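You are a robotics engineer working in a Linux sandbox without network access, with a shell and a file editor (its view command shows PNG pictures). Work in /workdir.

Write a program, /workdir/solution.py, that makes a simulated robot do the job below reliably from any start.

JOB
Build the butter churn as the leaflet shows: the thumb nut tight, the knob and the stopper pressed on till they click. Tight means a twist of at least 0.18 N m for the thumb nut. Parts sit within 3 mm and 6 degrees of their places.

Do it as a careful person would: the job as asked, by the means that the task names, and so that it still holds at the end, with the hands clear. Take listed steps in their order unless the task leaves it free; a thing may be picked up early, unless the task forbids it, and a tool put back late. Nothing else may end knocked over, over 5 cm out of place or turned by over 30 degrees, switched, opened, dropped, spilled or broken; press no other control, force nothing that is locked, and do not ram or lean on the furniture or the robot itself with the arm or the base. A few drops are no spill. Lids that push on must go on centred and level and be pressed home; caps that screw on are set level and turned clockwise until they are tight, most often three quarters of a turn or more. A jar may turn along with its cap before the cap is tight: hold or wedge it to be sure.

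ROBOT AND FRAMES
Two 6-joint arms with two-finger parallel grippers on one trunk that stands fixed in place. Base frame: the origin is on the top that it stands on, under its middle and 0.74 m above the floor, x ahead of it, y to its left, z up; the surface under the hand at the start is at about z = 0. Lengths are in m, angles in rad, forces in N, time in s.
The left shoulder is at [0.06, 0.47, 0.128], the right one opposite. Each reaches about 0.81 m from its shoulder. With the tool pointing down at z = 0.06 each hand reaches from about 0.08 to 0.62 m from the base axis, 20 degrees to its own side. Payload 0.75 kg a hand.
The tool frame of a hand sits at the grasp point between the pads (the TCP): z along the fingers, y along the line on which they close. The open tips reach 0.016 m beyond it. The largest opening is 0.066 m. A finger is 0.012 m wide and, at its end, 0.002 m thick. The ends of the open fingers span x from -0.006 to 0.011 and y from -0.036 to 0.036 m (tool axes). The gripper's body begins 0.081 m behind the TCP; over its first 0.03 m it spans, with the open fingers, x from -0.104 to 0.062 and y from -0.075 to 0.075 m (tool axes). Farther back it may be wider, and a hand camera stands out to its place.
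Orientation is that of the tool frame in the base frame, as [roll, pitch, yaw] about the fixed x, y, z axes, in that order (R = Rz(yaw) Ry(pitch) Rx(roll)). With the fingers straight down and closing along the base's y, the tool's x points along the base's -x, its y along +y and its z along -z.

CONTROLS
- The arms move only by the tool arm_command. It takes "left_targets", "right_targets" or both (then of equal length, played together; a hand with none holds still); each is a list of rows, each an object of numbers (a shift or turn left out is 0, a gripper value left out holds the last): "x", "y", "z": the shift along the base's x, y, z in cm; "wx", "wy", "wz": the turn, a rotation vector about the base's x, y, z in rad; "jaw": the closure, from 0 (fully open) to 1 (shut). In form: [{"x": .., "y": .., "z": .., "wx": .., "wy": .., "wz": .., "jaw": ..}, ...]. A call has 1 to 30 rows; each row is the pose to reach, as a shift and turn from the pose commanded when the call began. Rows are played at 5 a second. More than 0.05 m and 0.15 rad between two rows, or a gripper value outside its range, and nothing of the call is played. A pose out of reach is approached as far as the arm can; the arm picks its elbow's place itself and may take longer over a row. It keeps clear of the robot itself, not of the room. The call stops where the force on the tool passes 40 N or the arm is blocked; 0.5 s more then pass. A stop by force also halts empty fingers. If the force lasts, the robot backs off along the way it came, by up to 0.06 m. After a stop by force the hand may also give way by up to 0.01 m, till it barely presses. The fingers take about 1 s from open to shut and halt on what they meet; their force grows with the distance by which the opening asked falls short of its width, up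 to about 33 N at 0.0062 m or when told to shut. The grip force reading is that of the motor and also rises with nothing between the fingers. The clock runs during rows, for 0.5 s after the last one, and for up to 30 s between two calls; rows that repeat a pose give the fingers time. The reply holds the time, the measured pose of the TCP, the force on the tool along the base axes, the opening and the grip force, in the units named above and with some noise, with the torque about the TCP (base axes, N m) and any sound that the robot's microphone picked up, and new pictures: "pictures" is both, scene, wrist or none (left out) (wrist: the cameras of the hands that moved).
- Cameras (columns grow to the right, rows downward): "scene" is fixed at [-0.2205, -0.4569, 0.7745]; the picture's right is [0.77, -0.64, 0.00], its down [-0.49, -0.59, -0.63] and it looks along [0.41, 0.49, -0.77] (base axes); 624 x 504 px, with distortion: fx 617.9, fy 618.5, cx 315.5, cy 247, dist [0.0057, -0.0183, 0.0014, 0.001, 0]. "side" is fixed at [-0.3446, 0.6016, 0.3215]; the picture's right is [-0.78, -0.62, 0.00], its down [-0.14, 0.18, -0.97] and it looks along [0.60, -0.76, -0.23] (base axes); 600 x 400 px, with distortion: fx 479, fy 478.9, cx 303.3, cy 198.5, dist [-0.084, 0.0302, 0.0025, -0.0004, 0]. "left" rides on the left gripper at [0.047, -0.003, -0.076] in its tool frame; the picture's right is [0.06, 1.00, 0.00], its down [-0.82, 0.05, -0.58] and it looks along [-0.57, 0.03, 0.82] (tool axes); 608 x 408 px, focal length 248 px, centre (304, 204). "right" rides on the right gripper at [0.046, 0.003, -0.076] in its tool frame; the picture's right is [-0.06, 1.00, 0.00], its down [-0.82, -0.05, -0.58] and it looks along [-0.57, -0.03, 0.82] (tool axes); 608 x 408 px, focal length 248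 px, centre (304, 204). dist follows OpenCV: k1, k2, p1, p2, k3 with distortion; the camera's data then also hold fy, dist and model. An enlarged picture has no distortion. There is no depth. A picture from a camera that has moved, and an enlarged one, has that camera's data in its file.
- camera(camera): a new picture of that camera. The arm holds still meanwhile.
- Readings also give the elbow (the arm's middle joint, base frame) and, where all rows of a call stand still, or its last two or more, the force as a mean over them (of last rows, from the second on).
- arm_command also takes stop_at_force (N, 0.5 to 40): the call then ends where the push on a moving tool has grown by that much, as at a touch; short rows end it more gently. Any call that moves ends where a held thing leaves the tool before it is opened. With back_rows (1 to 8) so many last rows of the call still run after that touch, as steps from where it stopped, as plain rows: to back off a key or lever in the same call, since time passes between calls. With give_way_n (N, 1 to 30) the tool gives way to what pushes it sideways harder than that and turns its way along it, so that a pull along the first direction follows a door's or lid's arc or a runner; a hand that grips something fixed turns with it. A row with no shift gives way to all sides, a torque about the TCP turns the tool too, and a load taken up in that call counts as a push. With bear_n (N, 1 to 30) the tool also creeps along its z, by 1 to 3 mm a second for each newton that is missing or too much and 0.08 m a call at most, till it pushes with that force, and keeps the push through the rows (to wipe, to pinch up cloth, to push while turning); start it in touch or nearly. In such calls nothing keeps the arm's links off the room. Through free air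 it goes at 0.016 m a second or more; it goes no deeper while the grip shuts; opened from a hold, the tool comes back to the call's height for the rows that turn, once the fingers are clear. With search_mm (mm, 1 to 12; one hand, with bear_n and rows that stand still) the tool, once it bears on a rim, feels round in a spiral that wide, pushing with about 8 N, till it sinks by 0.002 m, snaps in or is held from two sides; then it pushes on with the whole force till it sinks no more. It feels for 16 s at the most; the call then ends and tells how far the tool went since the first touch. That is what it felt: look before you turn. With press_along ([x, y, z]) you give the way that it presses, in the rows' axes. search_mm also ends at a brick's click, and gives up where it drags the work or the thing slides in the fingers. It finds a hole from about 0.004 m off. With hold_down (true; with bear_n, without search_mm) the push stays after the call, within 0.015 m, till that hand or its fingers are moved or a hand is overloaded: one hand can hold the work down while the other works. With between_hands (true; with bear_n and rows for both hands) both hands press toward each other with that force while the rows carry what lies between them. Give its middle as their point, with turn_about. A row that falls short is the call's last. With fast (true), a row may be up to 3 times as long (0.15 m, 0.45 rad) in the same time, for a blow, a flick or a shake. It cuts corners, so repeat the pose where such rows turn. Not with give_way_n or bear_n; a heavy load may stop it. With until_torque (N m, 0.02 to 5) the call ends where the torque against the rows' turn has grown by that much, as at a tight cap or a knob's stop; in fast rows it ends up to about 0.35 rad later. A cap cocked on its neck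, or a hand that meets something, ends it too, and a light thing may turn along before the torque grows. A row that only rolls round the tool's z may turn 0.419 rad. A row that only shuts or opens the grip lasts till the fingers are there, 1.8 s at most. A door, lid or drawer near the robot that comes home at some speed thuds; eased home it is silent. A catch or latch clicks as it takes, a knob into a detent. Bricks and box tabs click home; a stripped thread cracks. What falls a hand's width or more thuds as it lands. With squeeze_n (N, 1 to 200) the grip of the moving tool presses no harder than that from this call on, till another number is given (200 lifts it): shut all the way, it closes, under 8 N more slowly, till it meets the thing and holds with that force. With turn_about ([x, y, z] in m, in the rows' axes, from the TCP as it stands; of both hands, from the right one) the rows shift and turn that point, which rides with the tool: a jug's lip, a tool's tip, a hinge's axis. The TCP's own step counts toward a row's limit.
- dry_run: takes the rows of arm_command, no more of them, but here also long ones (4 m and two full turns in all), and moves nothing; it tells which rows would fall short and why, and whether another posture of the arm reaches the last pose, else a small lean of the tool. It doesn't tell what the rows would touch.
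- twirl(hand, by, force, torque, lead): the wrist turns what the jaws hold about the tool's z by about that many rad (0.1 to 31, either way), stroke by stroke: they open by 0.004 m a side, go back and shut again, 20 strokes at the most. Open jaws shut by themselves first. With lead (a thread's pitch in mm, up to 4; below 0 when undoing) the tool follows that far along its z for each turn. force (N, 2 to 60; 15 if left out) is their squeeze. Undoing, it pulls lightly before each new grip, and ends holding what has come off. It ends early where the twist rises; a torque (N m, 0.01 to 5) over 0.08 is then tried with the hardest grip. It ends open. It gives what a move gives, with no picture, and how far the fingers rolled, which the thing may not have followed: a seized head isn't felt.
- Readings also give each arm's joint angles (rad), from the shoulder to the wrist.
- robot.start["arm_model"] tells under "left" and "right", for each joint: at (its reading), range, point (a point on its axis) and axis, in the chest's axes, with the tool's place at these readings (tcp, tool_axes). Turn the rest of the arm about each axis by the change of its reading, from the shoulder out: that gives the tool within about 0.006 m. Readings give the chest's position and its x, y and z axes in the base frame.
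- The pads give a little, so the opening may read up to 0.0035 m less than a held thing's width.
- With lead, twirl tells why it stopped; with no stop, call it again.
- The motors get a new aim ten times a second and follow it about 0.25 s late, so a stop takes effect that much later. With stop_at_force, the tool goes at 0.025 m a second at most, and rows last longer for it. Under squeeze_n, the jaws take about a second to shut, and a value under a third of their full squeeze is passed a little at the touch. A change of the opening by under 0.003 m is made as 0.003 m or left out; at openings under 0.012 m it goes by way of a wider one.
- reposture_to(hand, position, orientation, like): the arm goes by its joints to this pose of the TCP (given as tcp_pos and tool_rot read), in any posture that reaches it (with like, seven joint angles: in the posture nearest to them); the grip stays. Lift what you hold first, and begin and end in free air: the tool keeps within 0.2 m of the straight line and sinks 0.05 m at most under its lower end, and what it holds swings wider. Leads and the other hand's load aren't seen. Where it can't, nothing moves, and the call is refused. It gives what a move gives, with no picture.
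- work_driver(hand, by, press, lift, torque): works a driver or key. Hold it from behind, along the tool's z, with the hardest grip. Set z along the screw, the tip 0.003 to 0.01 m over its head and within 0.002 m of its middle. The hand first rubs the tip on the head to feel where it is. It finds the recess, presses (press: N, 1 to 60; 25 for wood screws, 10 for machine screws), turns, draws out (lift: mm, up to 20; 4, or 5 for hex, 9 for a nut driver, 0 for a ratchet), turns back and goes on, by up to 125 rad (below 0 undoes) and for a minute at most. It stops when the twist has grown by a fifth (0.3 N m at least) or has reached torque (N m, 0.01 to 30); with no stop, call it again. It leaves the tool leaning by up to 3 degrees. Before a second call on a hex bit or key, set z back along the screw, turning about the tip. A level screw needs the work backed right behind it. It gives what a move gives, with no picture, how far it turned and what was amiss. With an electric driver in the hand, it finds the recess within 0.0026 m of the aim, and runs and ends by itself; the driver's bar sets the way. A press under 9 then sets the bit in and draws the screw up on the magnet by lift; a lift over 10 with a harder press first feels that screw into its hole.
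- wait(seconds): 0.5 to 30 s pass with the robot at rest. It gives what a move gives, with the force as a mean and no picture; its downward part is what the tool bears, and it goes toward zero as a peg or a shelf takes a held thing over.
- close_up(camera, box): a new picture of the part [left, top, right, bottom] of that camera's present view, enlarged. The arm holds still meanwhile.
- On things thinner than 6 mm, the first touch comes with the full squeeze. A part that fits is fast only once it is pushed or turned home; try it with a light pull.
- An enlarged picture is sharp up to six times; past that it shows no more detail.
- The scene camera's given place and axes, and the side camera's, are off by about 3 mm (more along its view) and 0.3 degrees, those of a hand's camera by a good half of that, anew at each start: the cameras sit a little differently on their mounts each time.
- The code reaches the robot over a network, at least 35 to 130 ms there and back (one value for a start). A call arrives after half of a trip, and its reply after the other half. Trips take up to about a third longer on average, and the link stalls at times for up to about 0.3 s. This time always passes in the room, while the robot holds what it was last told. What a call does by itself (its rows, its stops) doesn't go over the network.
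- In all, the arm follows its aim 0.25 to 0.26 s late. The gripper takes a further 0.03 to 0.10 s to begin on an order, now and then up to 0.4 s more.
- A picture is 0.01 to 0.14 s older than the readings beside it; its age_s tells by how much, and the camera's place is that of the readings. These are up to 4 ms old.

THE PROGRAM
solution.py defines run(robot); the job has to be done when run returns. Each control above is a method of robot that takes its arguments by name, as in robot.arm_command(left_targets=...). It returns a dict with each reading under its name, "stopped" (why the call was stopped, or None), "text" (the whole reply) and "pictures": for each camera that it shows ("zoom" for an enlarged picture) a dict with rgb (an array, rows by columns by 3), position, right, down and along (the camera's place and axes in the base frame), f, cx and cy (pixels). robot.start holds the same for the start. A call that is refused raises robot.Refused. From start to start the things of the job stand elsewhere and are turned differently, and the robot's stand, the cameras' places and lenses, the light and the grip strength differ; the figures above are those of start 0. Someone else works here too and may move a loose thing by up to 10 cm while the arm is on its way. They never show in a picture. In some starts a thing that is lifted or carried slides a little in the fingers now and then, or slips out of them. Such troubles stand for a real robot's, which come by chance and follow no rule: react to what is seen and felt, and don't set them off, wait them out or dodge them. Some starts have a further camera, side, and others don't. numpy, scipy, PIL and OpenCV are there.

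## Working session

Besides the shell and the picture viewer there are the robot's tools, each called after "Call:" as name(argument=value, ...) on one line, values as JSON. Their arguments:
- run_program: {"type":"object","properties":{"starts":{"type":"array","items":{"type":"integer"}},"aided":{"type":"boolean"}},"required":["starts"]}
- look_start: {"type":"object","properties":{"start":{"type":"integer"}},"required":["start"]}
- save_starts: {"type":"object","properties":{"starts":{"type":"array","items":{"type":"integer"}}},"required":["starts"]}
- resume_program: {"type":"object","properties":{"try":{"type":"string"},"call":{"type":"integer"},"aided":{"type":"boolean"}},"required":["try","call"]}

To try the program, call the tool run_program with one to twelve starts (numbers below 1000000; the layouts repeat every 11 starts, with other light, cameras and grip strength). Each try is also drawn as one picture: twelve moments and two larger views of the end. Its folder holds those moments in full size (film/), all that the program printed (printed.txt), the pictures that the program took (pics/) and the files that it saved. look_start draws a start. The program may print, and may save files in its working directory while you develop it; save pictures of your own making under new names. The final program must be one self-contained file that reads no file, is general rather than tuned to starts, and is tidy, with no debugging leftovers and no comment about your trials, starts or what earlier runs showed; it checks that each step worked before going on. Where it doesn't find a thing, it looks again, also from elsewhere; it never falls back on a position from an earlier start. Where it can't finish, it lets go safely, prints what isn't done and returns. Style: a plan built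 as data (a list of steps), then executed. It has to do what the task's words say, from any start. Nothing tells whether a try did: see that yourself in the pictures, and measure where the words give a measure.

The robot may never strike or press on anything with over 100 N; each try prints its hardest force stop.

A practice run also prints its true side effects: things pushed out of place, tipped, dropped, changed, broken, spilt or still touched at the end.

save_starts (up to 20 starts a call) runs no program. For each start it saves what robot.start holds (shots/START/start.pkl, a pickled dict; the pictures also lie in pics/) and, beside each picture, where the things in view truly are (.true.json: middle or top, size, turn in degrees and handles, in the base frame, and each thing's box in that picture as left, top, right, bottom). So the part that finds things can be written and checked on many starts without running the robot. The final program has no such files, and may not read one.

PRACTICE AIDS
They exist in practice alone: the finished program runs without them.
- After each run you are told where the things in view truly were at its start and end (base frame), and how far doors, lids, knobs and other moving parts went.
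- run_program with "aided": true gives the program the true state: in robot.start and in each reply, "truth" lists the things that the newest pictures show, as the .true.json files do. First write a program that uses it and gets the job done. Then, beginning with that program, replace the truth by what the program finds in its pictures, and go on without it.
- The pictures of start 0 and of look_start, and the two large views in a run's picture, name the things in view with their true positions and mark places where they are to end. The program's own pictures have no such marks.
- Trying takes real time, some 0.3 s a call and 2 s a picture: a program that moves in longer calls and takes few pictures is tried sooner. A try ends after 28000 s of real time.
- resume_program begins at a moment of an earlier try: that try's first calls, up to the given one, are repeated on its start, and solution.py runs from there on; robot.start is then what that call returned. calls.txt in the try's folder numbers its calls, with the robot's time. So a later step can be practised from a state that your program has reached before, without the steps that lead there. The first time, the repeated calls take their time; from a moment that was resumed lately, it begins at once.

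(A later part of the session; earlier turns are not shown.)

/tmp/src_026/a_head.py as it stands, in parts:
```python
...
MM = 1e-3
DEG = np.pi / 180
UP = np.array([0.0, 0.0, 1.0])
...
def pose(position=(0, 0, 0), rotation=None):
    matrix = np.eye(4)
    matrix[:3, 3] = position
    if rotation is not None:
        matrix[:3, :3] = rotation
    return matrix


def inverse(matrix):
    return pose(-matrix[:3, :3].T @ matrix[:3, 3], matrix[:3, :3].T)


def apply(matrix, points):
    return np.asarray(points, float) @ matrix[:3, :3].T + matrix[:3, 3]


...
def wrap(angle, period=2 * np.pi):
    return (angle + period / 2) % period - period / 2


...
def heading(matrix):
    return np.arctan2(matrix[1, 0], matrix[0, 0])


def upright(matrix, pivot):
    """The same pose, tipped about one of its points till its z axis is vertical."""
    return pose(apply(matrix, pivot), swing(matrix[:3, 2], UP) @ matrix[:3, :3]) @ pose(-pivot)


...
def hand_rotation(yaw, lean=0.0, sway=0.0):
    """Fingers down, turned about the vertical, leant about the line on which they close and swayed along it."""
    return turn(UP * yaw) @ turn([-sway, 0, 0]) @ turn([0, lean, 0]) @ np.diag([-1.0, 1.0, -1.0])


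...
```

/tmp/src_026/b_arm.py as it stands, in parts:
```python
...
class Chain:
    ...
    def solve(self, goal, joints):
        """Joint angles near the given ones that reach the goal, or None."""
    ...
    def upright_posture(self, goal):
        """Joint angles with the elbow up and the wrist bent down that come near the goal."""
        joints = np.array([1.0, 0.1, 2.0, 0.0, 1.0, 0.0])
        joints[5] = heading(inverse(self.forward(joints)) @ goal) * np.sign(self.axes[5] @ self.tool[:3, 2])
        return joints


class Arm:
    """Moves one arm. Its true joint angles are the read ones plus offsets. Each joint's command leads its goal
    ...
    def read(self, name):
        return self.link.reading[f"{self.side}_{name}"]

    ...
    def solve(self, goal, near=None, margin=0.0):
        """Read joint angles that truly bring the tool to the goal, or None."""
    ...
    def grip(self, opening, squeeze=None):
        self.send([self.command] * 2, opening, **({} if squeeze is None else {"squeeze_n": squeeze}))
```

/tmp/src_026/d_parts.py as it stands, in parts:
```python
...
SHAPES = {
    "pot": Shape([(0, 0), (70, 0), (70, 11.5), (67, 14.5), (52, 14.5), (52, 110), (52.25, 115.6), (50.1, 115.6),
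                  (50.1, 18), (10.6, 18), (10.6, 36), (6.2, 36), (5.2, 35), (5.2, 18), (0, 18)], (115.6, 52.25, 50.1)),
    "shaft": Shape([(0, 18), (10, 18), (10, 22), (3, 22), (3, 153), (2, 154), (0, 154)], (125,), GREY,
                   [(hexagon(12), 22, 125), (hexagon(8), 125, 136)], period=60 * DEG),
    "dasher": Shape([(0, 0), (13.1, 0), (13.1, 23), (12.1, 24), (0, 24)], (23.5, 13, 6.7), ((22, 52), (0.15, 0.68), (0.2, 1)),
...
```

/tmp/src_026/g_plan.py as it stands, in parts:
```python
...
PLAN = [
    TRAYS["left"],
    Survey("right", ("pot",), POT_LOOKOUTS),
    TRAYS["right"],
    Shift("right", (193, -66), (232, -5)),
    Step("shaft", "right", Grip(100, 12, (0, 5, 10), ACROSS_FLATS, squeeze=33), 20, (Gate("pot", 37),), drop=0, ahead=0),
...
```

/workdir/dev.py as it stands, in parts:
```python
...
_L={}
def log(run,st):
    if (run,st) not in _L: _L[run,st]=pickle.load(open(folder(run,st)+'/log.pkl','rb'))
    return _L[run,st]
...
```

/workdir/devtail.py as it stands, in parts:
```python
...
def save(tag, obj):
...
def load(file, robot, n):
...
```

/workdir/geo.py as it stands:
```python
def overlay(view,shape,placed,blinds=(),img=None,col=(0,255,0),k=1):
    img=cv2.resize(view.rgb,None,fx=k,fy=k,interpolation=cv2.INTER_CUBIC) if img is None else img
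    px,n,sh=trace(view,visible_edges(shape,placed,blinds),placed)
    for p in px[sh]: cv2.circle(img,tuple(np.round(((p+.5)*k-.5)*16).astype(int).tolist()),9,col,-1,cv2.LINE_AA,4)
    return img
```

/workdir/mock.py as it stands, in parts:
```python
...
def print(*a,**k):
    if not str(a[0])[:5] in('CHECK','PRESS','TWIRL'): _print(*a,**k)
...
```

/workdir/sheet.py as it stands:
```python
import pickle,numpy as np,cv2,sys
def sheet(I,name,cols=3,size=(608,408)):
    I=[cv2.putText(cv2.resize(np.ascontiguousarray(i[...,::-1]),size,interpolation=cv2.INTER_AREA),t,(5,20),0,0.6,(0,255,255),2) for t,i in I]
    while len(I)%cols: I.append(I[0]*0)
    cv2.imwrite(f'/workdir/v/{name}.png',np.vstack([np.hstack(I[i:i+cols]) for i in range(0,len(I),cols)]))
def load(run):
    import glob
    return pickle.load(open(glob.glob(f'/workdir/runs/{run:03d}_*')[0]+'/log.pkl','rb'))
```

```bash
cd /workdir && cat > crankslip.py <<'E'
exec(open('/workdir/dev.py').read())
for run in range(20,27):
  for d in sorted(glob.glob(f'runs/{run:03d}_start*')):
    st=int(d.split('start')[1]); L=[e for e in log(run,st)['log'] if e['step']=='crank']
    g=[i for i,e in enumerate(L) if 'squeeze_n' in e['kw']]
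    if g:
        i=g[0]; out=[]; last=None
        for e in L[i:i+14]:
            r=e['r']
            if 'right_grip_width' in r and e['name']=='arm_command': out.append(f"w{r['right_grip_width']*1e3:.1f}"+('!' if 'left the' in (r.get('stopped') or '') else ''))
            T=[t for t in r.get('truth',[]) if t['name']=='red crank'] if e['name'] in('camera','close_up') else []
            if T: out.append(f"t{T[0]['tilt']}")
        print(run,st,L[i]['r']['right_grip_force'],' '.join(out))
    _L.clear()
E
python3 crankslip.py | cut -c1-70 | awk '{printf "%-72s", $0; if (NR%2==0) print ""}'
```

```text
20 200 18.0 w21.1 w21.1 t5 w21.1 t2 t2 w21.1 w21.1 t1                   20 201 18.2 w24.3 w21.0 t7 w21.0 t2 t2 w21.0 w21.0 w21.0                
20 202 17.9 w24.6 w23.7 t6 w23.7 t4 t4 w23.7 w23.7 w23.7                20 203 18.2 w24.2 w23.7 t5 w23.5 t3 t3 w23.5 w23.5 w23.5                
20 204 18.5 w23.8 w23.4 t3 w23.4 t3 t3 w23.4 w23.4 w23.4                20 205 17.8 w24.3 w23.4 t8 w23.4 t2 t2 w23.4 w23.4 t1                   
20 206 19.3 w23.9 w23.6 t2 w23.6 t2 t2 w23.6 w23.6 w23.6                20 207 19.4 w23.8 w23.8 t1 w23.8 t2 t2 w23.8 t1 w23.8                   
20 208 18.1 w21.1 w21.0 t2 w21.0 t2 t2 w21.0 w21.0 w21.0                20 209 18.8 w24.0 w21.1 t4 w0.0! t0 w65.6 t0 t0                         
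20 210 19.3 w21.8 w21.1 t4 w21.1 t0 t0 w21.1 w21.1 w21.1                20 211 19.4 w21.0 w21.0 t5 w21.0 t3 t3 w21.0 w21.0 w21.0                
21 300 18.6 w24.3 w21.1 t7 w21.1 t2 t2 w21.1 t1 w21.1                   21 302 19.0 w23.6 w23.6 t1 w23.6 t4 t4 w23.6 w23.6 t2                   
21 305 18.7 w24.2 w20.9 t7 w20.9 t2 t2 w20.9 w20.9 w20.9                21 306 19.4 w23.9 w23.8 t1 w23.8 t2 t2 w23.8 t1 w23.8                   
21 308 17.5 w23.8 w0.4! t0 w65.9 t0 t0 t0 t0 t0                         21 310 18.2 w21.1 w21.1 t2 w21.1 t2 t2 w21.1 w21.1 w21.1                
21 311 19.4 w24.0 w20.8 t7 w20.8 t2 t2 w20.8 w20.8 t1                   22 400 17.5 w24.5 w21.1 t8 w21.1 t3 t3 w21.1 w21.1 w21.1                
22 401 17.5 w23.7 w23.7 t1 w23.7 t3 t3 w23.7 w23.7 w23.7                22 402 19.3 w23.3 w23.3 t4 w21.0 t6 t6 w21.0 w21.0 w21.0                
22 403 18.7 w24.6 w23.7 t6 w23.7 t3 t3 w23.7 w23.5 w23.5                22 404 17.2 w24.1 w24.1 t1 w24.1 t1 t1 w24.1 w24.1 w24.1                
22 405 17.9 w24.0 w23.8 t1 w23.8 t1 t1 w23.8 w23.8 w23.8                22 406 16.7 w21.1 w21.1 t3 w21.1 t2 t2 w21.1 w21.1 w21.1                
22 407 18.3 w23.4 w20.9 t5 w20.9 t3 t3 w20.9 w20.9 w20.9                22 408 17.5 w23.8 w23.5 t2 w23.5 t3 t3 w23.5 w23.5 t4                   
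22 409 18.5 w20.9 w20.9 t5 w20.9 t5 t5 w20.9 w20.9 t4                   22 410 16.4 w24.2 w23.8 t4 w23.8 t2 t2 w23.8 w23.8 t1                   
22 411 17.5 w24.3 w23.4 t5 w23.4 t3 t3 w23.4 w23.4 t1                   23 500 17.5 w23.8 w23.8 t1 w23.8 t3 t3 w23.8 w23.8 t1                   
23 501 19.3 w23.7 w23.7 t3 w21.0 t19 t19 w21.0 w21.0 w21.0              23 502 19.2 w24.2 w21.1 t6 w21.1 t2 t2 w21.1 w21.1 w21.1                
23 503 18.6 w24.5 w21.0 t7 w21.0 t2 t2 w21.0 w21.0 w21.0                23 504 17.1 w23.6 w23.6 t3 w23.6 t3 t3 w23.6 t3 w23.5                   
23 505 19.6 w21.1 w21.1 t3 w21.1 t3 t3 w21.1 w21.1 w21.1                23 506 16.9 w24.1 w24.1 t1 w24.1 t3 t3 w24.1 w24.1 w24.1                
23 507 18.1 w23.8 w23.8 t2 w23.8 t2 t2 w23.8 w23.8 w23.8                23 508 19.1 w20.9 w20.9 t4 w20.9 t4 t4 w20.9 w20.9 t2                   
23 509 18.9 w24.4 w23.6 t6 w23.6 t3 t3 w23.6 w23.6 w23.6                23 510 18.3 w24.0 w20.8 t8 w20.8 t2 t2 w20.8 w20.8 w20.8                
23 511 17.3 w23.7 w23.7 t1 w23.7 t2 t2 w23.7 w23.7 w23.7                24 600 18.5 w23.4 w23.4 t4 w23.4 t2 t2 w23.4 w23.4 t1                   
24 601 19.5 w23.9 w20.9 t8 w20.9 t2 t2 w20.9 w20.9 t3                   24 602 16.2 w23.9 w23.9 t3 w23.6 t3 t3 w23.6 w23.6 w23.6                
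24 603 17.3 w24.1 w23.7 t2 w23.7 t3 t3 w23.7 w23.7 t2                   24 605 17.9 w23.8 w23.4 t4 w23.4 t2 t2 w23.4 w23.4 w23.4                
24 606 17.8 w23.8 w23.8 t1 w23.8 t2 t2 w23.8 w23.8 w23.8                24 607 19.3 w20.9 w20.9 t5 w20.9 t2 t2 w20.9 w20.9 t2                   
24 608 19.0 w24.2 w21.1 t6 w21.1 t1 t1 w21.1 w21.1 w21.1                24 609 16.4 w24.2 w23.6 t5 w23.6 t3 t3 w23.6 w23.6 t2                   
24 610 17.9 w23.8 w23.8 t1 w23.8 t3 t3 w23.8 t1 w23.8                   24 611 18.4 w23.8 w23.8 t2 w23.8 t2 t2 w23.8 t2 w23.8                   
25 700 17.8 w24.8 w0.0! t0 w0.0 w66.0 t0 t0 t0 t0 t0                    25 701 17.3 w23.9 w23.8 t2 w23.8 t3 t3 w23.8 w23.8 w23.8                
25 702 17.4 w24.1 w23.8 t2 w23.8 t2 t2 w23.8 w23.8 t2                   25 703 19.1 w21.0 w21.0 t4 w21.0 t3 t3 w21.0 w21.0 t1                   
25 704 16.2 w24.1 w23.8 t2 w23.8 t3 t3 w23.8 w23.8 w23.8                25 706 17.5 w21.0 w21.0 t3 w21.0 t3 t3 w21.0 w21.0 t2                   
25 707 18.8 w24.3 w21.0 t6 w21.0 t1 t1 w21.0 t1 w21.0                   25 708 17.5 w24.1 w21.1 t7 w21.1 t2 t2 w21.1 w21.1 w21.1                
25 709 17.2 w23.8 w23.8 t1 w23.8 t3 t3 w23.8 w23.8 t1                   25 710 17.4 w23.9 w23.6 t2 w23.6 t2 t2 w23.6 w23.6 w23.6                
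25 711 18.2 w24.1 w20.9 t7 w20.9 t3 t3 w20.9 t1 w20.9                   26 800 19.2 w23.6 w23.6 t2 w23.6 t3 t3 w23.6 w23.6 t2                   
26 801 18.9 w23.8 w23.8 t2 w0.0! t164 w33.9 w33.9 w33.9 w66.1           26 802 15.9 w21.1 w21.1 t2 w21.1 t2 t2 w21.1 t2 w21.1                   
26 803 18.8 w24.7 w23.6 t8 w23.6 t6 t7 w23.6 w23.6 w23.6                26 804 18.0 w24.1 w23.8 t2 w20.8 t18 t18 w20.8 w20.8 t16                
26 805 17.1 w21.0 w21.0 t5 w21.0 t2 t2 w21.0 w21.0 t1                   26 806 18.8 w24.1 w20.9 t8 w20.9 t3 t3 w20.9 t2 w20.9                   
26 807 17.5 w24.4 w21.1 t8 w21.1 t3 t3 w21.1 w21.1 t3                   26 808 16.3 w23.7 w23.7 t1 w21.0 t10 t10 w21.0 w21.0 t9                 
26 809 18.1 w24.1 w23.8 t2 w23.8 t2 t2 w23.8 w23.8 w23.8                26 810 17.3 w24.2 w21.1 t11 w21.1 t3 t3 w21.1 w21.1 w21.1               
26 811 16.6 w24.3 w23.5 t6 w23.5 t3 t3 w23.5 t2 w23.5                   
```

```bash
cd /workdir && cat > crankgrip.py <<'E'
exec(open('/workdir/dev.py').read())
import re
rows=[]
for run in range(20,27):
  for d in sorted(glob.glob(f'runs/{run:03d}_start*')):
    st=int(d.split('start')[1]); lg=log(run,st); L=[e for e in lg['log'] if e['step']=='crank']
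    g=[i for i,e in enumerate(L) if 'squeeze_n' in e['kw']]
    if g:
        n=L[g[0]]['n']; F=[f for f in lg['fits'] if f['name']=='crank' and f['step']=='crank' and f['count']]
        pre=[f for f in F if f['n']<n][-1]; post=[f for f in F if f['n']>n and f['held'] and f['n']<n+4]
        W=[e['r']['right_grip_width']*1e3 for e in L[g[0]:g[0]+8] if e['name']=='arm_command']
        def desc(f):
            T=inverse(f['pose'])@f['mount']; t=apply(T,[.0035,0,.016])/MM
            return t[0],t[1],t[2],np.arcsin(T[2,1])/DEG,np.arcsin(T[2,0])/DEG
        a=desc(pre); b=desc(max(post,key=lambda f:f['score'])) if post else (np.nan,)*5
        rows.append((run,st,*a,*b,*W[:3]))
    _L.clear()
A=np.array([r for r in rows if len(r)==15]); np.save('/tmp/cg.npy',A)
print('pre x y z sway lean | post | widths')
for name,m in (('w24 stays',(A[:,12]>23)&(A[:,14]>23)),('21 at once',A[:,12]<22),('24->21 lift',(A[:,12]>23)&(A[:,13]<22)&(A[:,13]>5)),('24->21 travel',(A[:,13]>23)&(A[:,14]<22)&(A[:,14]>5))):
    print(name,m.sum(),'\n  mean',np.nanmean(A[m,2:12],0).round(1),'\n  sd  ',np.nanstd(A[m,2:12],0).round(1))
print(A[A[:,12:].min(1)<5].round(1))
E
python3 crankgrip.py
```

```text
pre x y z sway lean | post | widths
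w24 stays 39 
  mean [-1.3 -0.   5.4 -4.8 18.6 -1.1 -0.4  6.6 -3.5 18.9] 
  sd   [0.6 0.5 0.8 2.3 0.5 0.8 0.3 1.  1.7 1.3]
21 at once 14 
  mean [-1.4 -0.   5.  -4.8 17.2 -1.8 -0.   5.3 -2.1 18.7] 
  sd   [0.7 0.6 0.7 0.6 4.7 1.  0.1 1.1 1.1 5.1]
24->21 lift 18 
  mean [-1.2  0.2  5.6 -7.3 18.1  0.9  0.   7.2 -2.3 19.2] 
  sd   [0.6 0.7 0.7 0.7 0.5 1.1 0.1 1.3 0.5 1.6]
24->21 travel 4 
  mean [-1.1  0.1  4.9 -3.7 18.4 -1.2 -0.5  5.9 -4.3 19.4] 
  sd   [0.4 0.4 0.5 1.9 0.3 0.3 0.1 0.8 0.2 0.6]
[[ 20.  209.   -1.   -1.6   4.   -5.5  18.7   0.4   0.1   5.8  -2.3  18.9  24.   21.1   0. ]
 [ 21.  308.   -2.3  -0.2   6.2  -5.2  18.9   nan   nan   nan   nan   nan  23.8   0.4  65.9]
 [ 25.  700.   -1.6  -1.    5.3  -7.9  18.1   nan   nan   nan   nan   nan  24.8   0.    0. ]
 [ 26.  801.   -1.    0.3   5.1  -5.2  18.7  -0.7  -0.5   6.4  -4.7  19.4  23.8  23.8   0. ]]
```

```bash
cd /workdir && cat > slides.py <<'E'
exec(open('/workdir/dev.py').read())
import collections
TIPS={s.part:s.grip.tips for s in PLAN if isinstance(s,Step)}; first=collections.defaultdict(list)
for run in range(20,27):
  for d in sorted(glob.glob(f'runs/{run:03d}_start*')):
    st=int(d.split('start')[1]); G=collections.defaultdict(lambda:collections.defaultdict(list)); out=[]
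    for f in log(run,st)['fits']:
        if f['held'] and f['count']: G[f['name']][f['n']].append(f)
    for name,g in G.items():
        seq=[]
        for n in sorted(g)[:3]:
            f=max(g[n],key=lambda f:f['score']-.03*(f is not g[n][0])); T=inverse(f['pose'])@f['mount']
            seq.append((apply(T,[.0025,0,.016])[2]/MM,T[2,:3]))
        first[name].append(seq[0][0])
        for a,b in zip(seq,seq[1:]):
            ang=np.arccos(min(a[1]@b[1],1))/DEG
            if (abs(b[0]-a[0])>1.5 or ang>5) and name!='knob': out.append(f"{name} {a[0]:.1f}->{b[0]:.1f} {ang:.0f}deg")
        if seq[0][0]-TIPS[name]>4 and name!='crank': out.append(f"{name} first {seq[0][0]:.1f}/{TIPS[name]}")
    if out: print(run,st,'; '.join(out))
    _L.clear()
for k,v in first.items(): print(k,TIPS[k],'height',SHAPES[k.split()[-1]].height/MM,np.percentile(v,[5,50,95]).round(1))
E
python3 slides.py
```

```text
20 209 crank 5.5->4.7 6deg
21 307 lower dasher 14.2->17.2 4deg
21 311 nut 6.7->8.3 1deg
22 401 upper dasher 17.2->22.6 2deg
22 402 crank 4.9->3.7 6deg
22 403 shaft 100.1->102.6 0deg
22 405 lower dasher 14.6->19.0 4deg; crank 6.6->6.7 6deg
22 406 lower dasher 15.5->23.8 6deg
23 501 crank 6.2->6.7 17deg
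24 600 upper dasher 14.9->18.4 2deg
24 602 shaft 101.6->103.8 0deg
24 603 lower dasher 15.1->19.7 5deg; crank 7.0->5.4 2deg; crank 5.4->5.9 5deg
24 607 crank 4.9->3.3 0deg
25 701 washer -3.1->-2.7 5deg
25 709 lower dasher 15.8->19.4 2deg
26 801 crank 6.1->-0.9 25deg
26 803 crank 3.9->3.4 5deg
26 804 crank 5.4->5.6 16deg
26 806 lower dasher 14.7->17.2 0deg
26 808 crank 4.4->3.9 8deg
shaft 100 height 154.0 [ 97.8  98.8 100.6]
lower dasher 15.5 height 24.0 [13.9 14.8 16.3]
spacer 4 height 14.0 [2.2 3.4 5.1]
upper dasher 15.5 height 24.0 [14.1 15.4 16.9]
lid 19.5 height 28.0 [18.  18.9 19.9]
bush 13 height 20.0 [11.2 12.4 13.9]
stopper 14 height 24.0 [11.8 13.6 15.6]
crank 4 height 23.5 [3.8 5.9 7.9]
washer -2 height 3.0 [-3.5 -2.4 -1.1]
nut 5.5 height 15.0 [4.  5.1 6.8]
knob 14 height 34.0 [12.4 13.9 15.2]
```

```bash
cd /workdir && cat > crankopt.py <<'E'
exec(open('/workdir/dev.py').read())
for st in (800,801,802,806,810):
    lg=log(26,st); S=pickle.load(open(f'shots/0/start.pkl','rb'))
    class R: start=S
    class Lk: robot=R; reading=S
    arm=Arm(Lk,'right')
    f=[f for f in lg['fits'] if f['name']=='crank' and f['step']=='crank' and not f['held']][0]
    W=upright(f['cam']@f['pose'],UP*.012)
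    print(st,'hub',(W[:3,3]/MM).round(),'heading',round(heading(W)/DEG))
    for lean,sway in ((18,0),(24,0),(30,0),(18,3),(18,5),(18,9)):
        row=[]
        for yaw in(-20,-10,0,10,20,30,40):
            Rm=hand_rotation(yaw*DEG+heading(W),lean*DEG,sway*DEG); q=[]
            for lift in(0,.05):
                j=arm.chain.solve(pose(apply(W,UP*(.004+lift))-Rm@[.0025,0,.016],Rm),arm.chain.upright_posture(pose(rotation=Rm)))
                q.append(np.nan if j is None else wrap(j[0]))
            row.append(f"{yaw}:{max(q):.3f}")
        print('  lean',lean,'sway',sway,' '.join(row))
E
python3 crankopt.py 2>&1 | head -40; grep -h "stance" runs/026_start*/debug.txt | awk 'NR%11==8' | head -12
```

```text
800 hub [  83. -217.    3.] heading -91
  lean 18 sway 0 -20:1.579 -10:1.517 0:1.452 10:1.389 20:1.332 30:1.285 40:1.249
  lean 24 sway 0 -20:1.624 -10:1.533 0:1.438 10:1.346 20:1.267 30:1.204 40:1.160
  lean 30 sway 0 -20:1.677 -10:1.554 0:1.421 10:1.296 20:1.192 30:1.116 40:1.066
  lean 18 sway 3 -20:1.525 -10:1.459 0:1.395 10:1.336 20:1.287 30:1.249 40:1.223
  lean 18 sway 5 -20:1.488 -10:1.420 0:1.357 10:1.303 20:1.259 30:1.227 40:1.207
  lean 18 sway 9 -20:1.412 -10:1.343 0:1.285 10:1.238 20:1.206 30:1.186 40:1.177
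801 hub [  86. -222.    4.] heading -87
  lean 18 sway 0 -20:1.540 -10:1.474 0:1.407 10:1.345 20:1.291 30:1.247 40:1.215
  lean 24 sway 0 -20:1.574 -10:1.478 0:1.380 10:1.290 20:1.216 30:1.160 40:1.122
  lean 30 sway 0 -20:1.617 -10:1.483 0:1.347 10:1.226 20:1.131 30:1.066 40:1.027
  lean 18 sway 3 -20:1.482 -10:1.414 0:1.350 10:1.294 20:1.249 30:1.215 40:1.193
  lean 18 sway 5 -20:1.443 -10:1.375 0:1.313 10:1.262 20:1.222 30:1.195 40:1.180
  lean 18 sway 9 -20:1.364 -10:1.297 0:1.242 10:1.201 20:1.173 30:1.158 40:1.155
802 hub [  91. -225.    3.] heading -89
  lean 18 sway 0 -20:1.525 -10:1.458 0:1.391 10:1.327 20:1.272 30:1.227 40:1.194
  lean 24 sway 0 -20:1.562 -10:1.464 0:1.365 10:1.273 20:1.197 30:1.139 40:1.100
  lean 30 sway 0 -20:1.607 -10:1.472 0:1.333 10:1.209 20:1.112 30:1.044 40:1.003
  lean 18 sway 3 -20:1.467 -10:1.398 0:1.333 10:1.275 20:1.229 30:1.194 40:1.171
  lean 18 sway 5 -20:1.427 -10:1.358 0:1.295 10:1.242 20:1.201 30:1.173 40:1.157
  lean 18 sway 9 -20:1.347 -10:1.279 0:1.222 10:1.180 20:1.151 30:1.136 40:1.131
806 hub [  76. -225.    3.] heading -95
  lean 18 sway 0 -20:1.644 -10:1.582 0:1.515 10:1.447 20:1.383 30:1.328 40:1.284
  lean 24 sway 0 -20:1.706 -10:1.617 0:1.518 10:1.418 20:1.327 30:1.251 40:1.194
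  lean 30 sway 0 -20:1.779 -10:1.661 0:1.523 10:1.383 20:1.260 30:1.164 40:1.098
  lean 18 sway 3 -20:1.591 -10:1.523 0:1.454 10:1.388 20:1.331 30:1.285 40:1.251
  lean 18 sway 5 -20:1.554 -10:1.483 0:1.413 10:1.351 20:1.298 30:1.258 40:1.231
  lean 18 sway 9 -20:1.478 -10:1.402 0:1.334 10:1.278 20:1.237 30:1.209 40:1.194
810 hub [  72. -229.    3.] heading -91
  lean 18 sway 0 -20:1.650 -10:1.585 0:1.515 10:1.447 20:1.383 30:1.330 40:1.288
  lean 24 sway 0 -20:1.708 -10:1.614 0:1.511 10:1.410 20:1.320 30:1.247 40:1.194
  lean 30 sway 0 -20:1.777 -10:1.650 0:1.506 10:1.365 20:1.244 30:1.154 40:1.094
  lean 18 sway 3 -20:1.594 -10:1.524 0:1.454 10:1.388 20:1.333 30:1.289 40:1.257
  lean 18 sway 5 -20:1.556 -10:1.483 0:1.413 10:1.351 20:1.301 30:1.263 40:1.239
  lean 18 sway 9 -20:1.475 -10:1.399 0:1.333 10:1.279 20:1.241 30:1.216 40:1.204
   stance [20. 18.  5.] place yaw -40
   stance [10. 24. -9.] place yaw 4
   stance [ 0. 18.  0.] place yaw 4
   stance [ 0. 18.  0.] place yaw -1
   stance [ 0. 18.  0.] place yaw 5
   stance [ 0. 18.  0.] place yaw 1
   stance [ 0. 18.  0.] place yaw -1
   stance [ 0. 18.  0.] place yaw -1
   stance [ 0. 18.  0.] place yaw 5
   stance [ 0. 18.  0.] place yaw -3
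   stance [ 0. 18.  0.] place yaw -1
   stance [ 0. 18.  0.] place yaw 4
```

```bash
cd /workdir; ls; cat mk.sh; wc -l src/*
```

```text
cal1.py
cal2.py
cal3.py
cal4.py
crankgrip.py
crankopt.py
crankslip.py
debug.txt
dev.py
devtail.py
explib.py
explink.py
fing.py
geo.py
gs.py
held2.py
hole.py
j2.py
j3.py
j4.py
jl.py
mk.sh
mock.py
pics
pin1.py
res.py
runs
scan.py
scores.py
sheet.py
shots
show.py
slides.py
slips.py
solution.py
src
start0
t1.py
t2.py
t3.py
t4.py
t5.py
t6.py
tc.py
tk.py
tq.py
tq2.py
tq3.py
tq4.py
tune.py
v
#!/bin/bash
cd /workdir; cat src/*.py > solution.py; if [ "$1" != final ]; then cat devtail.py >> solution.py; echo "$1" >> solution.py; fi; python3 -c "exec(open('solution.py').read())" && wc -l solution.py
   83 src/a_head.py
  259 src/b_arm.py
  122 src/c_shapes.py
   49 src/d_parts.py
  262 src/e_vision.py
  134 src/f_hand.py
  106 src/g_plan.py
  237 src/h_bench.py
  650 src/i_build.py
 1902 total
```

```bash
cd /workdir; cat src/g_plan*; cat crankopt.py
```

```text
# ---------------------------------------------------------------- the plan (lengths in mm, angles in degrees)

@dataclass(frozen=True)
class Grip:
    """How a part is taken: the height of the fingertips over its foot, its width there, the leans and sways of the
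    hand in order of choice, and, if they matter, the hand's possible yaws and its best one from the part's heading."""
    tips: float
    width: float
    leans: tuple = (18, 24, 12, 6, 0, -10)
    yaws: tuple = ()
    facing: float = None
    sways: tuple = (0,)
    squeeze: float = 20
    pad: float = 2.5


@dataclass(frozen=True)
class Survey:
    """A hand finds parts, the plainest first, from lookouts that are given as x and the distance to its own side."""
    hand: str
    parts: tuple
    lookouts: tuple
    kind = "survey"


@dataclass(frozen=True)
class Shift:
    """The pot is slid by its rim, if need be, to within the x and y where both hands reach it well."""
    hand: str
    low: tuple
    high: tuple
    kind = "shift"


@dataclass(frozen=True)
class Gate:
    """A close fit: the part that sets its place, the height at which it begins, how well a part has to be centred on
    it and how deep it goes before it counts as in. If the held part hides much of the guide, the stack is followed
    by a landmark, and the guide itself only if enough of it peeps out."""
    guide: str
    height: float
    tolerance: float = 0.8
    depth: float = 3.5
    landmark: str = None
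    peeps: bool = False


@dataclass(frozen=True)
class Step:
    """A part goes through its gates to a seat with its foot at a height over the table, radius from the guide's axis.
    It is let go drop above that. key is its angle to the shaft's flats, heading the way it had best point.
    To see the stack, the hand first stands ahead of it or beside it."""
    part: str
    hand: str
    grip: Grip
    foot: float
    gates: tuple
    radius: float = 0.0
    drop: float = 1.0
    key: float = None
    heading: float = None
    ahead: float = 25.0
    beside: float = 0.0
    kind: str = "set"


ACROSS_FLATS = tuple(range(30, 360, 60))
DASHER = Grip(15.5, 26.2, yaws=ACROSS_FLATS)
CRANK = Grip(4, 24, (18, 24, 12, 6, 0), (-20, -10, 0, 10, 20), 5, (0, 5, 9, -5, -9))
SHOULDER = Gate("shaft", 145)
STUD = Gate("shaft", 174, 0.6, landmark="lid")
PIN = Gate("crank", 168.5, depth=6.5, landmark="lid", peeps=True)
TRAY_LOOKOUTS = ((150, 240), (250, 280), (190, 150), (200, 360), (280, 130), (270, 380))
POT_LOOKOUTS = ((200, 50), (230, 130), (230, -40), (290, 40), (170, 170))
TRAYS = {"left": Survey("left", ("lid", "lower dasher", "upper dasher", "stopper"), TRAY_LOOKOUTS),
         "right": Survey("right", ("nut", "crank", "bush", "spacer", "knob", "shaft", "washer"), TRAY_LOOKOUTS)}
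RECENTRE_POT = Shift("right", (186, -74), (240, 3))

PLAN = [
    TRAYS["left"],
    Survey("right", ("pot",), POT_LOOKOUTS),
    TRAYS["right"],
    Shift("right", (193, -66), (232, -5)),
    Step("shaft", "right", Grip(100, 12, (0, 5, 10), ACROSS_FLATS, squeeze=33), 20, (Gate("pot", 37),), drop=0, ahead=0),
    RECENTRE_POT,
    Step("lower dasher", "left", DASHER, 42.5, (SHOULDER,), drop=35, key=0, ahead=45),
    Step("spacer", "right", Grip(4, 24), 66.5, (SHOULDER,), drop=22),
    Step("upper dasher", "left", DASHER, 80.5, (SHOULDER,), drop=3, key=0, ahead=45),
    Step("lid", "left", Grip(19.5, 34, (20, 25, 15), tuple(range(0, 360, 10)), 50), 107.5,
         (Gate("shaft", 145, 1.5), Gate("pot", 115.6, 1.0, landmark="shaft")), heading=25, ahead=0, beside=125),
    Step("bush", "right", Grip(13, 30), 123.7, (SHOULDER, Gate("lid", 135.5))),
    Step("stopper", "left", Grip(14, 24), 114.5, (Gate("lid", 124.5),), radius=34.6, drop=2, kind="press"),
    Step("crank", "right", CRANK, 145, (Gate("shaft", 156),), key=30),
    Step("washer", "right", Grip(-2, 22, squeeze=33), 157, (replace(STUD, peeps=True),), drop=8),
    Step("nut", "right", Grip(5.5, 28.8, (0,), pad=0.5), 160, (STUD,), kind="screw"),
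    Step("knob", "right", Grip(14, 23), 155, (PIN,), radius=55, drop=4, kind="press"),
]

# The heights at which the parts stand at first, and the radius and height of the holders that some stand on.
FEET = {"pot": 0, "shaft": 4, "lower dasher": 4, "spacer": 4, "upper dasher": 4, "lid": 4, "bush": 4, "stopper": 4,
        "crank": 4, "washer": 14, "nut": 4, "knob": 4}
HOLDERS = {"shaft": (17, 22), "washer": (8, 17)}
LOOKOUT_HEIGHT = 225
REST = (200, 300, 240)
exec(open('/workdir/dev.py').read())
for st in (800,801,802,806,810):
    lg=log(26,st); S=pickle.load(open(f'shots/0/start.pkl','rb'))
    class R: start=S
    class Lk: robot=R; reading=S
    arm=Arm(Lk,'right')
    f=[f for f in lg['fits'] if f['name']=='crank' and f['step']=='crank' and not f['held']][0]
    W=upright(f['cam']@f['pose'],UP*.012)
    print(st,'hub',(W[:3,3]/MM).round(),'heading',round(heading(W)/DEG))
    for lean,sway in ((18,0),(24,0),(30,0),(18,3),(18,5),(18,9)):
        row=[]
        for yaw in(-20,-10,0,10,20,30,40):
            Rm=hand_rotation(yaw*DEG+heading(W),lean*DEG,sway*DEG); q=[]
            for lift in(0,.05):
                j=arm.chain.solve(pose(apply(W,UP*(.004+lift))-Rm@[.0025,0,.016],Rm),arm.chain.upright_posture(pose(rotation=Rm)))
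                q.append(np.nan if j is None else wrap(j[0]))
            row.append(f"{yaw}:{max(q):.3f}")
        print('  lean',lean,'sway',sway,' '.join(row))
```

```bash
cd /workdir; cat src/h_bench.py
```

```text
# ---------------------------------------------------------------- finding things and moving among them

LEAST_SCORE = {"shaft": 0.3, "washer": 0.42, "lower dasher": 0.26, "upper dasher": 0.26, "lid": 0.35, "crank": 0.3}
CLEARANCE = 15 * MM
SIDE_ROOM = 582 * MM
LEVELS = np.array([0, 80, 110, 140, 170, 200, 240, 280, 320]) * MM


def fence_gap(balls):
    """How far the balls stay from the slanted space at the back, where the leaflet stands."""
    x, y, z, radius = np.moveaxis(balls, -1, 0)
    return np.max([(0.33 + 0.5 * z - x) / np.hypot(1, 0.5), np.abs(y + 0.05) - 0.26, z - 0.27], 0) - radius


def column_gap(balls, top, radius):
    radial = np.linalg.norm(balls[..., :2] - top[:2], axis=-1) - radius
    above = balls[..., 2] - top[2]
    return np.where((radial > 0) & (above > 0), np.hypot(radial, above), np.maximum(radial, above)) - balls[..., 3]


class Bench:
    """The hands, the things, and the stack of those that are built together."""

    def __init__(self, robot):
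        self.link = Link(robot)
        self.hands = {side: Hand(self.link, side) for side in ("left", "right")}
        self.things = {name: Thing(name, foot * MM) for name, foot in FEET.items()}
        self.stack = [self.things["pot"]]
        self.holders = {}

    def other(self, hand):
        return self.hands["left" if hand.side == "right" else "right"]

    @property
    def base(self):
        """The part by which the stack is best found."""
        return self.things["lid" if self.things["lid"] in self.stack else "pot"]

    @property
    def top(self):
        return max(member.foot + member.shape.height for member in self.stack)

    def standing(self):
        return [thing for thing in self.things.values() if isinstance(thing.frame, Snapshot)]

    def under(self, point):
        """The parts of the stack that lie under and round a point on it."""
        return [member for member in self.stack
                if point[2] > 60 * MM and np.linalg.norm((member.centre - point)[:2]) < member.shape.radius]

    def columns(self, spared=()):
        """The top and the radius of a column round each thing that stands and each empty holder."""
        return [*self.holders.values(), *((thing.pose[:3, 3] + UP * thing.shape.height, thing.shape.radius)
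                                          for thing in self.standing() if thing not in spared)]

    def gaps(self, hand, path, spared=(), opening=None):
        """For each obstacle, how far the hand stays from it at each point of a path."""
        balls = np.array([hand.balls(joints, opening) for joints in path])
        theirs = self.other(hand).balls()
        between = np.linalg.norm(balls[..., None, :3] - theirs[:, :3], axis=-1) - balls[..., None, 3] - theirs[:, 3]
        _, y, z, radius = np.moveaxis(balls, -1, 0)
        gaps = [fence_gap(balls), between.min(-1), z - radius + 10 * MM, SIDE_ROOM - np.abs(y) - radius]
        return np.array(gaps + [column_gap(balls, *column) for column in self.columns(spared)]).min(-1)

    def route(self, hand, goal, opening):
        """The lowest clear way to a pose: straight up, across, and straight down."""
        origin = hand.pose
        rises, drops = (np.unique(np.maximum(LEVELS - end[2, 3], 0)) for end in (origin, goal))
        for rise, drop in sorted(itertools.product(rises, drops), key=sum):
            over = hand.solve(shifted(goal, UP * drop))
            if over is None:
                continue
            try:
                path = hand.line(shifted(origin, UP * rise), 30 * MM) if rise else [hand.joints]
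                path += hand.arc(path[-1], over) + (hand.line(goal, 25 * MM, over) if drop else [])
            except Setback:
                continue
            gaps = self.gaps(hand, [hand.joints] + path, opening=max(opening or 0, hand.opening))
            if (gaps.min(1) > np.minimum(CLEARANCE, gaps[:, [0, -1]].min(1)) - 3 * MM).all() and hand.permits(path):
                return path
        raise Setback(f"the {hand.side} hand has no clear way to {np.round(goal[:3, 3], 3)}")

    def travel(self, hand, goal, opening=None):
        if not hand.follow(self.route(hand, goal, opening), opening):
            raise hand.fell_short()

    def stand_at(self, hand, x, side, z):
        position = np.array([x, side if hand.side == "left" else -side, z]) * MM
        if hand.held:
            position[2] += hand.held.local[2, 3]
        self.travel(hand, pose(position, hand_rotation(0, 12 * DEG)), None if hand.held else WIDEST)

    def rest(self, hand):
        if np.linalg.norm(np.abs(hand.pose[:3, 3]) - np.array(REST) * MM) > 30 * MM:
            self.stand_at(hand, *REST)

    def blinds(self, view, thing, alone=False):
        """What may hide a thing in a view, as it moves alone or with its stack."""
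        camera, held = inverse(view.frame.pose), view.frame.hand.held
        if thing is held:
            return []
        others = [other for other in self.stack if other.frame and other is not thing and (thing in self.stack or other.name == "pot")]
        anchor = apply(camera, thing.centre) if others and thing in self.stack and not alone else None
        return [(other.shape, camera @ other.pose, anchor) for other in others] + ([(held.shape, camera @ held.pose, None)] if held else [])

    def match(self, view, thing, guess, span, slack, tilt, spin, alone=False):
        """The best fit of a thing near a guess in the base frame."""
        blinds, hinge = self.blinds(view, thing, alone), thing.hinge if alone else None
        fits = locate(view, thing.shape, inverse(view.frame.pose) @ guess, span, slack, tilt, spin, blinds, hinge=hinge)
        return max(fits, key=lambda fit: fit.score * fit.count / (fit.count + 15), default=Fit(guess))

    @staticmethod
    def holds_up(thing, fit):
        return fit.score > LEAST_SCORE.get(thing.name, 0.45) and fit.count > 25

    def see(self, view, thing, span, slack, tilt, spin=0.0, alone=False):
        """Finds a thing again near where it was, moved alone or with its stack; tells whether it is there."""
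        fit = self.match(view, thing, thing.pose, span, slack, tilt, spin, alone)
        if not self.holds_up(thing, fit):
            return False
        if alone:
            thing.place(view.frame, view.frame.pose @ fit.pose)
        else:
            self.shift_with(thing, view.frame, view.frame.pose @ fit.pose)
        return True

    def sight(self, hand, thing, span, spin=0.0):
        """Looks anew at a standing thing and learns from it; tells whether it is there."""
        before = thing.centre
        view = hand.look(thing.surroundings(min(span, 15 * MM), max(thing.shape.face[2] - 70 * MM, 0)))
        if not any(self.see(view, thing, reach, 8 * MM, 2 * DEG, spin) for reach in (span, 8 * MM)):
            return False
        self.see(view, thing, 2 * MM, 8 * MM, 3 * DEG, min(spin, 6 * DEG))
        thing.stay += np.linalg.norm((thing.centre - before)[:2]) > 25 * MM
        hand.note(thing)
        return True

    def find_hole(self, hand, thing):
        """Finds which way the hole in a thing of the stack lies; tells whether it shows."""
        view = hand.look(thing.surroundings(10 * MM, thing.shape.face[2]))
        seen, blinds = inverse(view.frame.pose) @ thing.frame.pose @ thing.local, self.blinds(view, thing, alone=True)
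        support, angle = max((hole_support(view, thing.shape, spun(seen, angle), blinds), angle) for angle in np.arange(0, 360, 2) * DEG)
        thing.local = spun(thing.local, angle)
        return support > 20 and self.see(view, thing, 2 * MM, 8 * MM, 3 * DEG, 4 * DEG, alone=True)

    def glance(self, hand):
        """Where this hand sees the middle of the stack; what the other hand knows of it stays as it is."""
        known = [(member, member.frame, member.local) for member in self.stack]
        seen, centre = self.sight(hand, self.base, 30 * MM), self.base.centre
        for member, frame, local in known:
            member.frame, member.local = frame, local
        if not seen:
            raise Setback("the churn isn't seen from the side")
        return centre

    def is_free(self, thing, placed):
        """Whether a thing could stand at this place, where no other known one does."""
        taken = [(top, 20 * MM) for name, (top, _) in self.holders.items() if name != thing.name]
        taken += [(other.pose[:3, 3], max(20 * MM, 0.7 * other.shape.outline[:, 0].max())) for other in self.standing() if other is not thing]
        return thing in self.stack or all(np.linalg.norm((placed[:3, 3] - place)[:2]) > reach for place, reach in taken)

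    def likely_places(self, views, thing):
        """The poses at which a thing may stand in these (view, middle, span), the likeliest first."""
        found = []
        for view, middle, span in views:
            camera = view.frame.pose
            guess = inverse(camera) @ pose([*middle, thing.foot])
            for fit in locate(view, thing.shape, guess, span, 6 * MM, 2 * DEG, np.pi, self.blinds(view, thing), int(span / 0.025)):
                placed = upright(camera @ fit.pose, thing.shape.face)
                if fit.score > 0.22 and fit.share > 0.4 and self.is_free(thing, placed):
                    found.append((fit.score * fit.share, placed))
        places = []
        for _, placed in sorted(found, key=lambda pair: -pair[0]):
            if all(np.linalg.norm((placed - other)[:3, 3]) > 10 * MM for other in places):
                places.append(placed)
        return places

    def pick_out(self, hand, views, thing):
        """Looks closer at the likeliest places of a thing in wide views; tells whether it is at one of them."""
        best = None
        for placed in self.likely_places(views, thing)[:3]:
            trial = Thing(thing.name, thing.foot)
            trial.place(Snapshot(hand), placed)
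            view = hand.look(trial.surroundings(8 * MM))
            spin, share = (np.pi, 0.6) if thing.shape.radius < 20 * MM else (8 * DEG, 0.3)
            closer = self.match(view, thing, placed, 4 * MM, 16 * MM, 3 * DEG, spin)
            if self.holds_up(thing, closer) and closer.share > share and (best is None or closer.score > best[0].score):
                best = closer, view.frame
                if closer.score > LEAST_SCORE.get(thing.name, 0.45) + 0.1:
                    break
        if best:
            self.shift_with(thing, best[1], best[1].pose @ best[0].pose)
            thing.stay += 1
            hand.note(thing)
        return best is not None

    def shift_with(self, thing, frame, placed):
        """Sets a thing's pose; if it is in the stack, the whole stack goes along, and its base keeps its heading."""
        if thing in self.stack and thing.frame:
            shift = apply(placed, thing.shape.face) - thing.centre
            for member in self.stack:
                member.place(frame, shifted(member.pose, shift))
            if thing is self.base:
                placed = spun(placed, heading(thing.pose) - heading(placed))
        thing.place(frame, placed)

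    def search(self, hand, things, lookouts):
        """Goes from one lookout to the next till all these things are found; tells whether they were."""
        self.rest(self.other(hand))
        for lookout in lookouts:
            try:
                self.stand_at(hand, *lookout, LOOKOUT_HEIGHT)
            except Setback:
                continue
            middle = hand.pose[:2, 3] + [0.02, 0]
            views = [(hand.look(), middle, 0.16)]
            things = [thing for thing in things if not self.pick_out(hand, views, thing)]
            if any(thing.shape.radius < 20 * MM for thing in things):
                tiles = [middle + 0.1 * np.array(step) for step in itertools.product((-1, 0, 1), repeat=2)]
                views = [(hand.look(np.c_[disc(0.07, *tile), np.full(24, 0.015)]), tile, 0.055) for tile in tiles]
                things = [thing for thing in things if thing.shape.radius > 20 * MM or not self.pick_out(hand, views, thing)]
            if not things:
                return True
        return False

    def survey(self, step):
        """Finds anew those parts of a survey that aren't built in yet."""
        things = [self.things[name] for name in step.parts if self.things[name] not in self.stack[1:]]
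        for thing in things:
            thing.frame = thing.local = None
        self.search(self.hands[step.hand], things, step.lookouts)

    def find_churn(self, hand):
        if not self.search(hand, [self.base], POT_LOOKOUTS):
            raise Setback("the churn isn't found")
```

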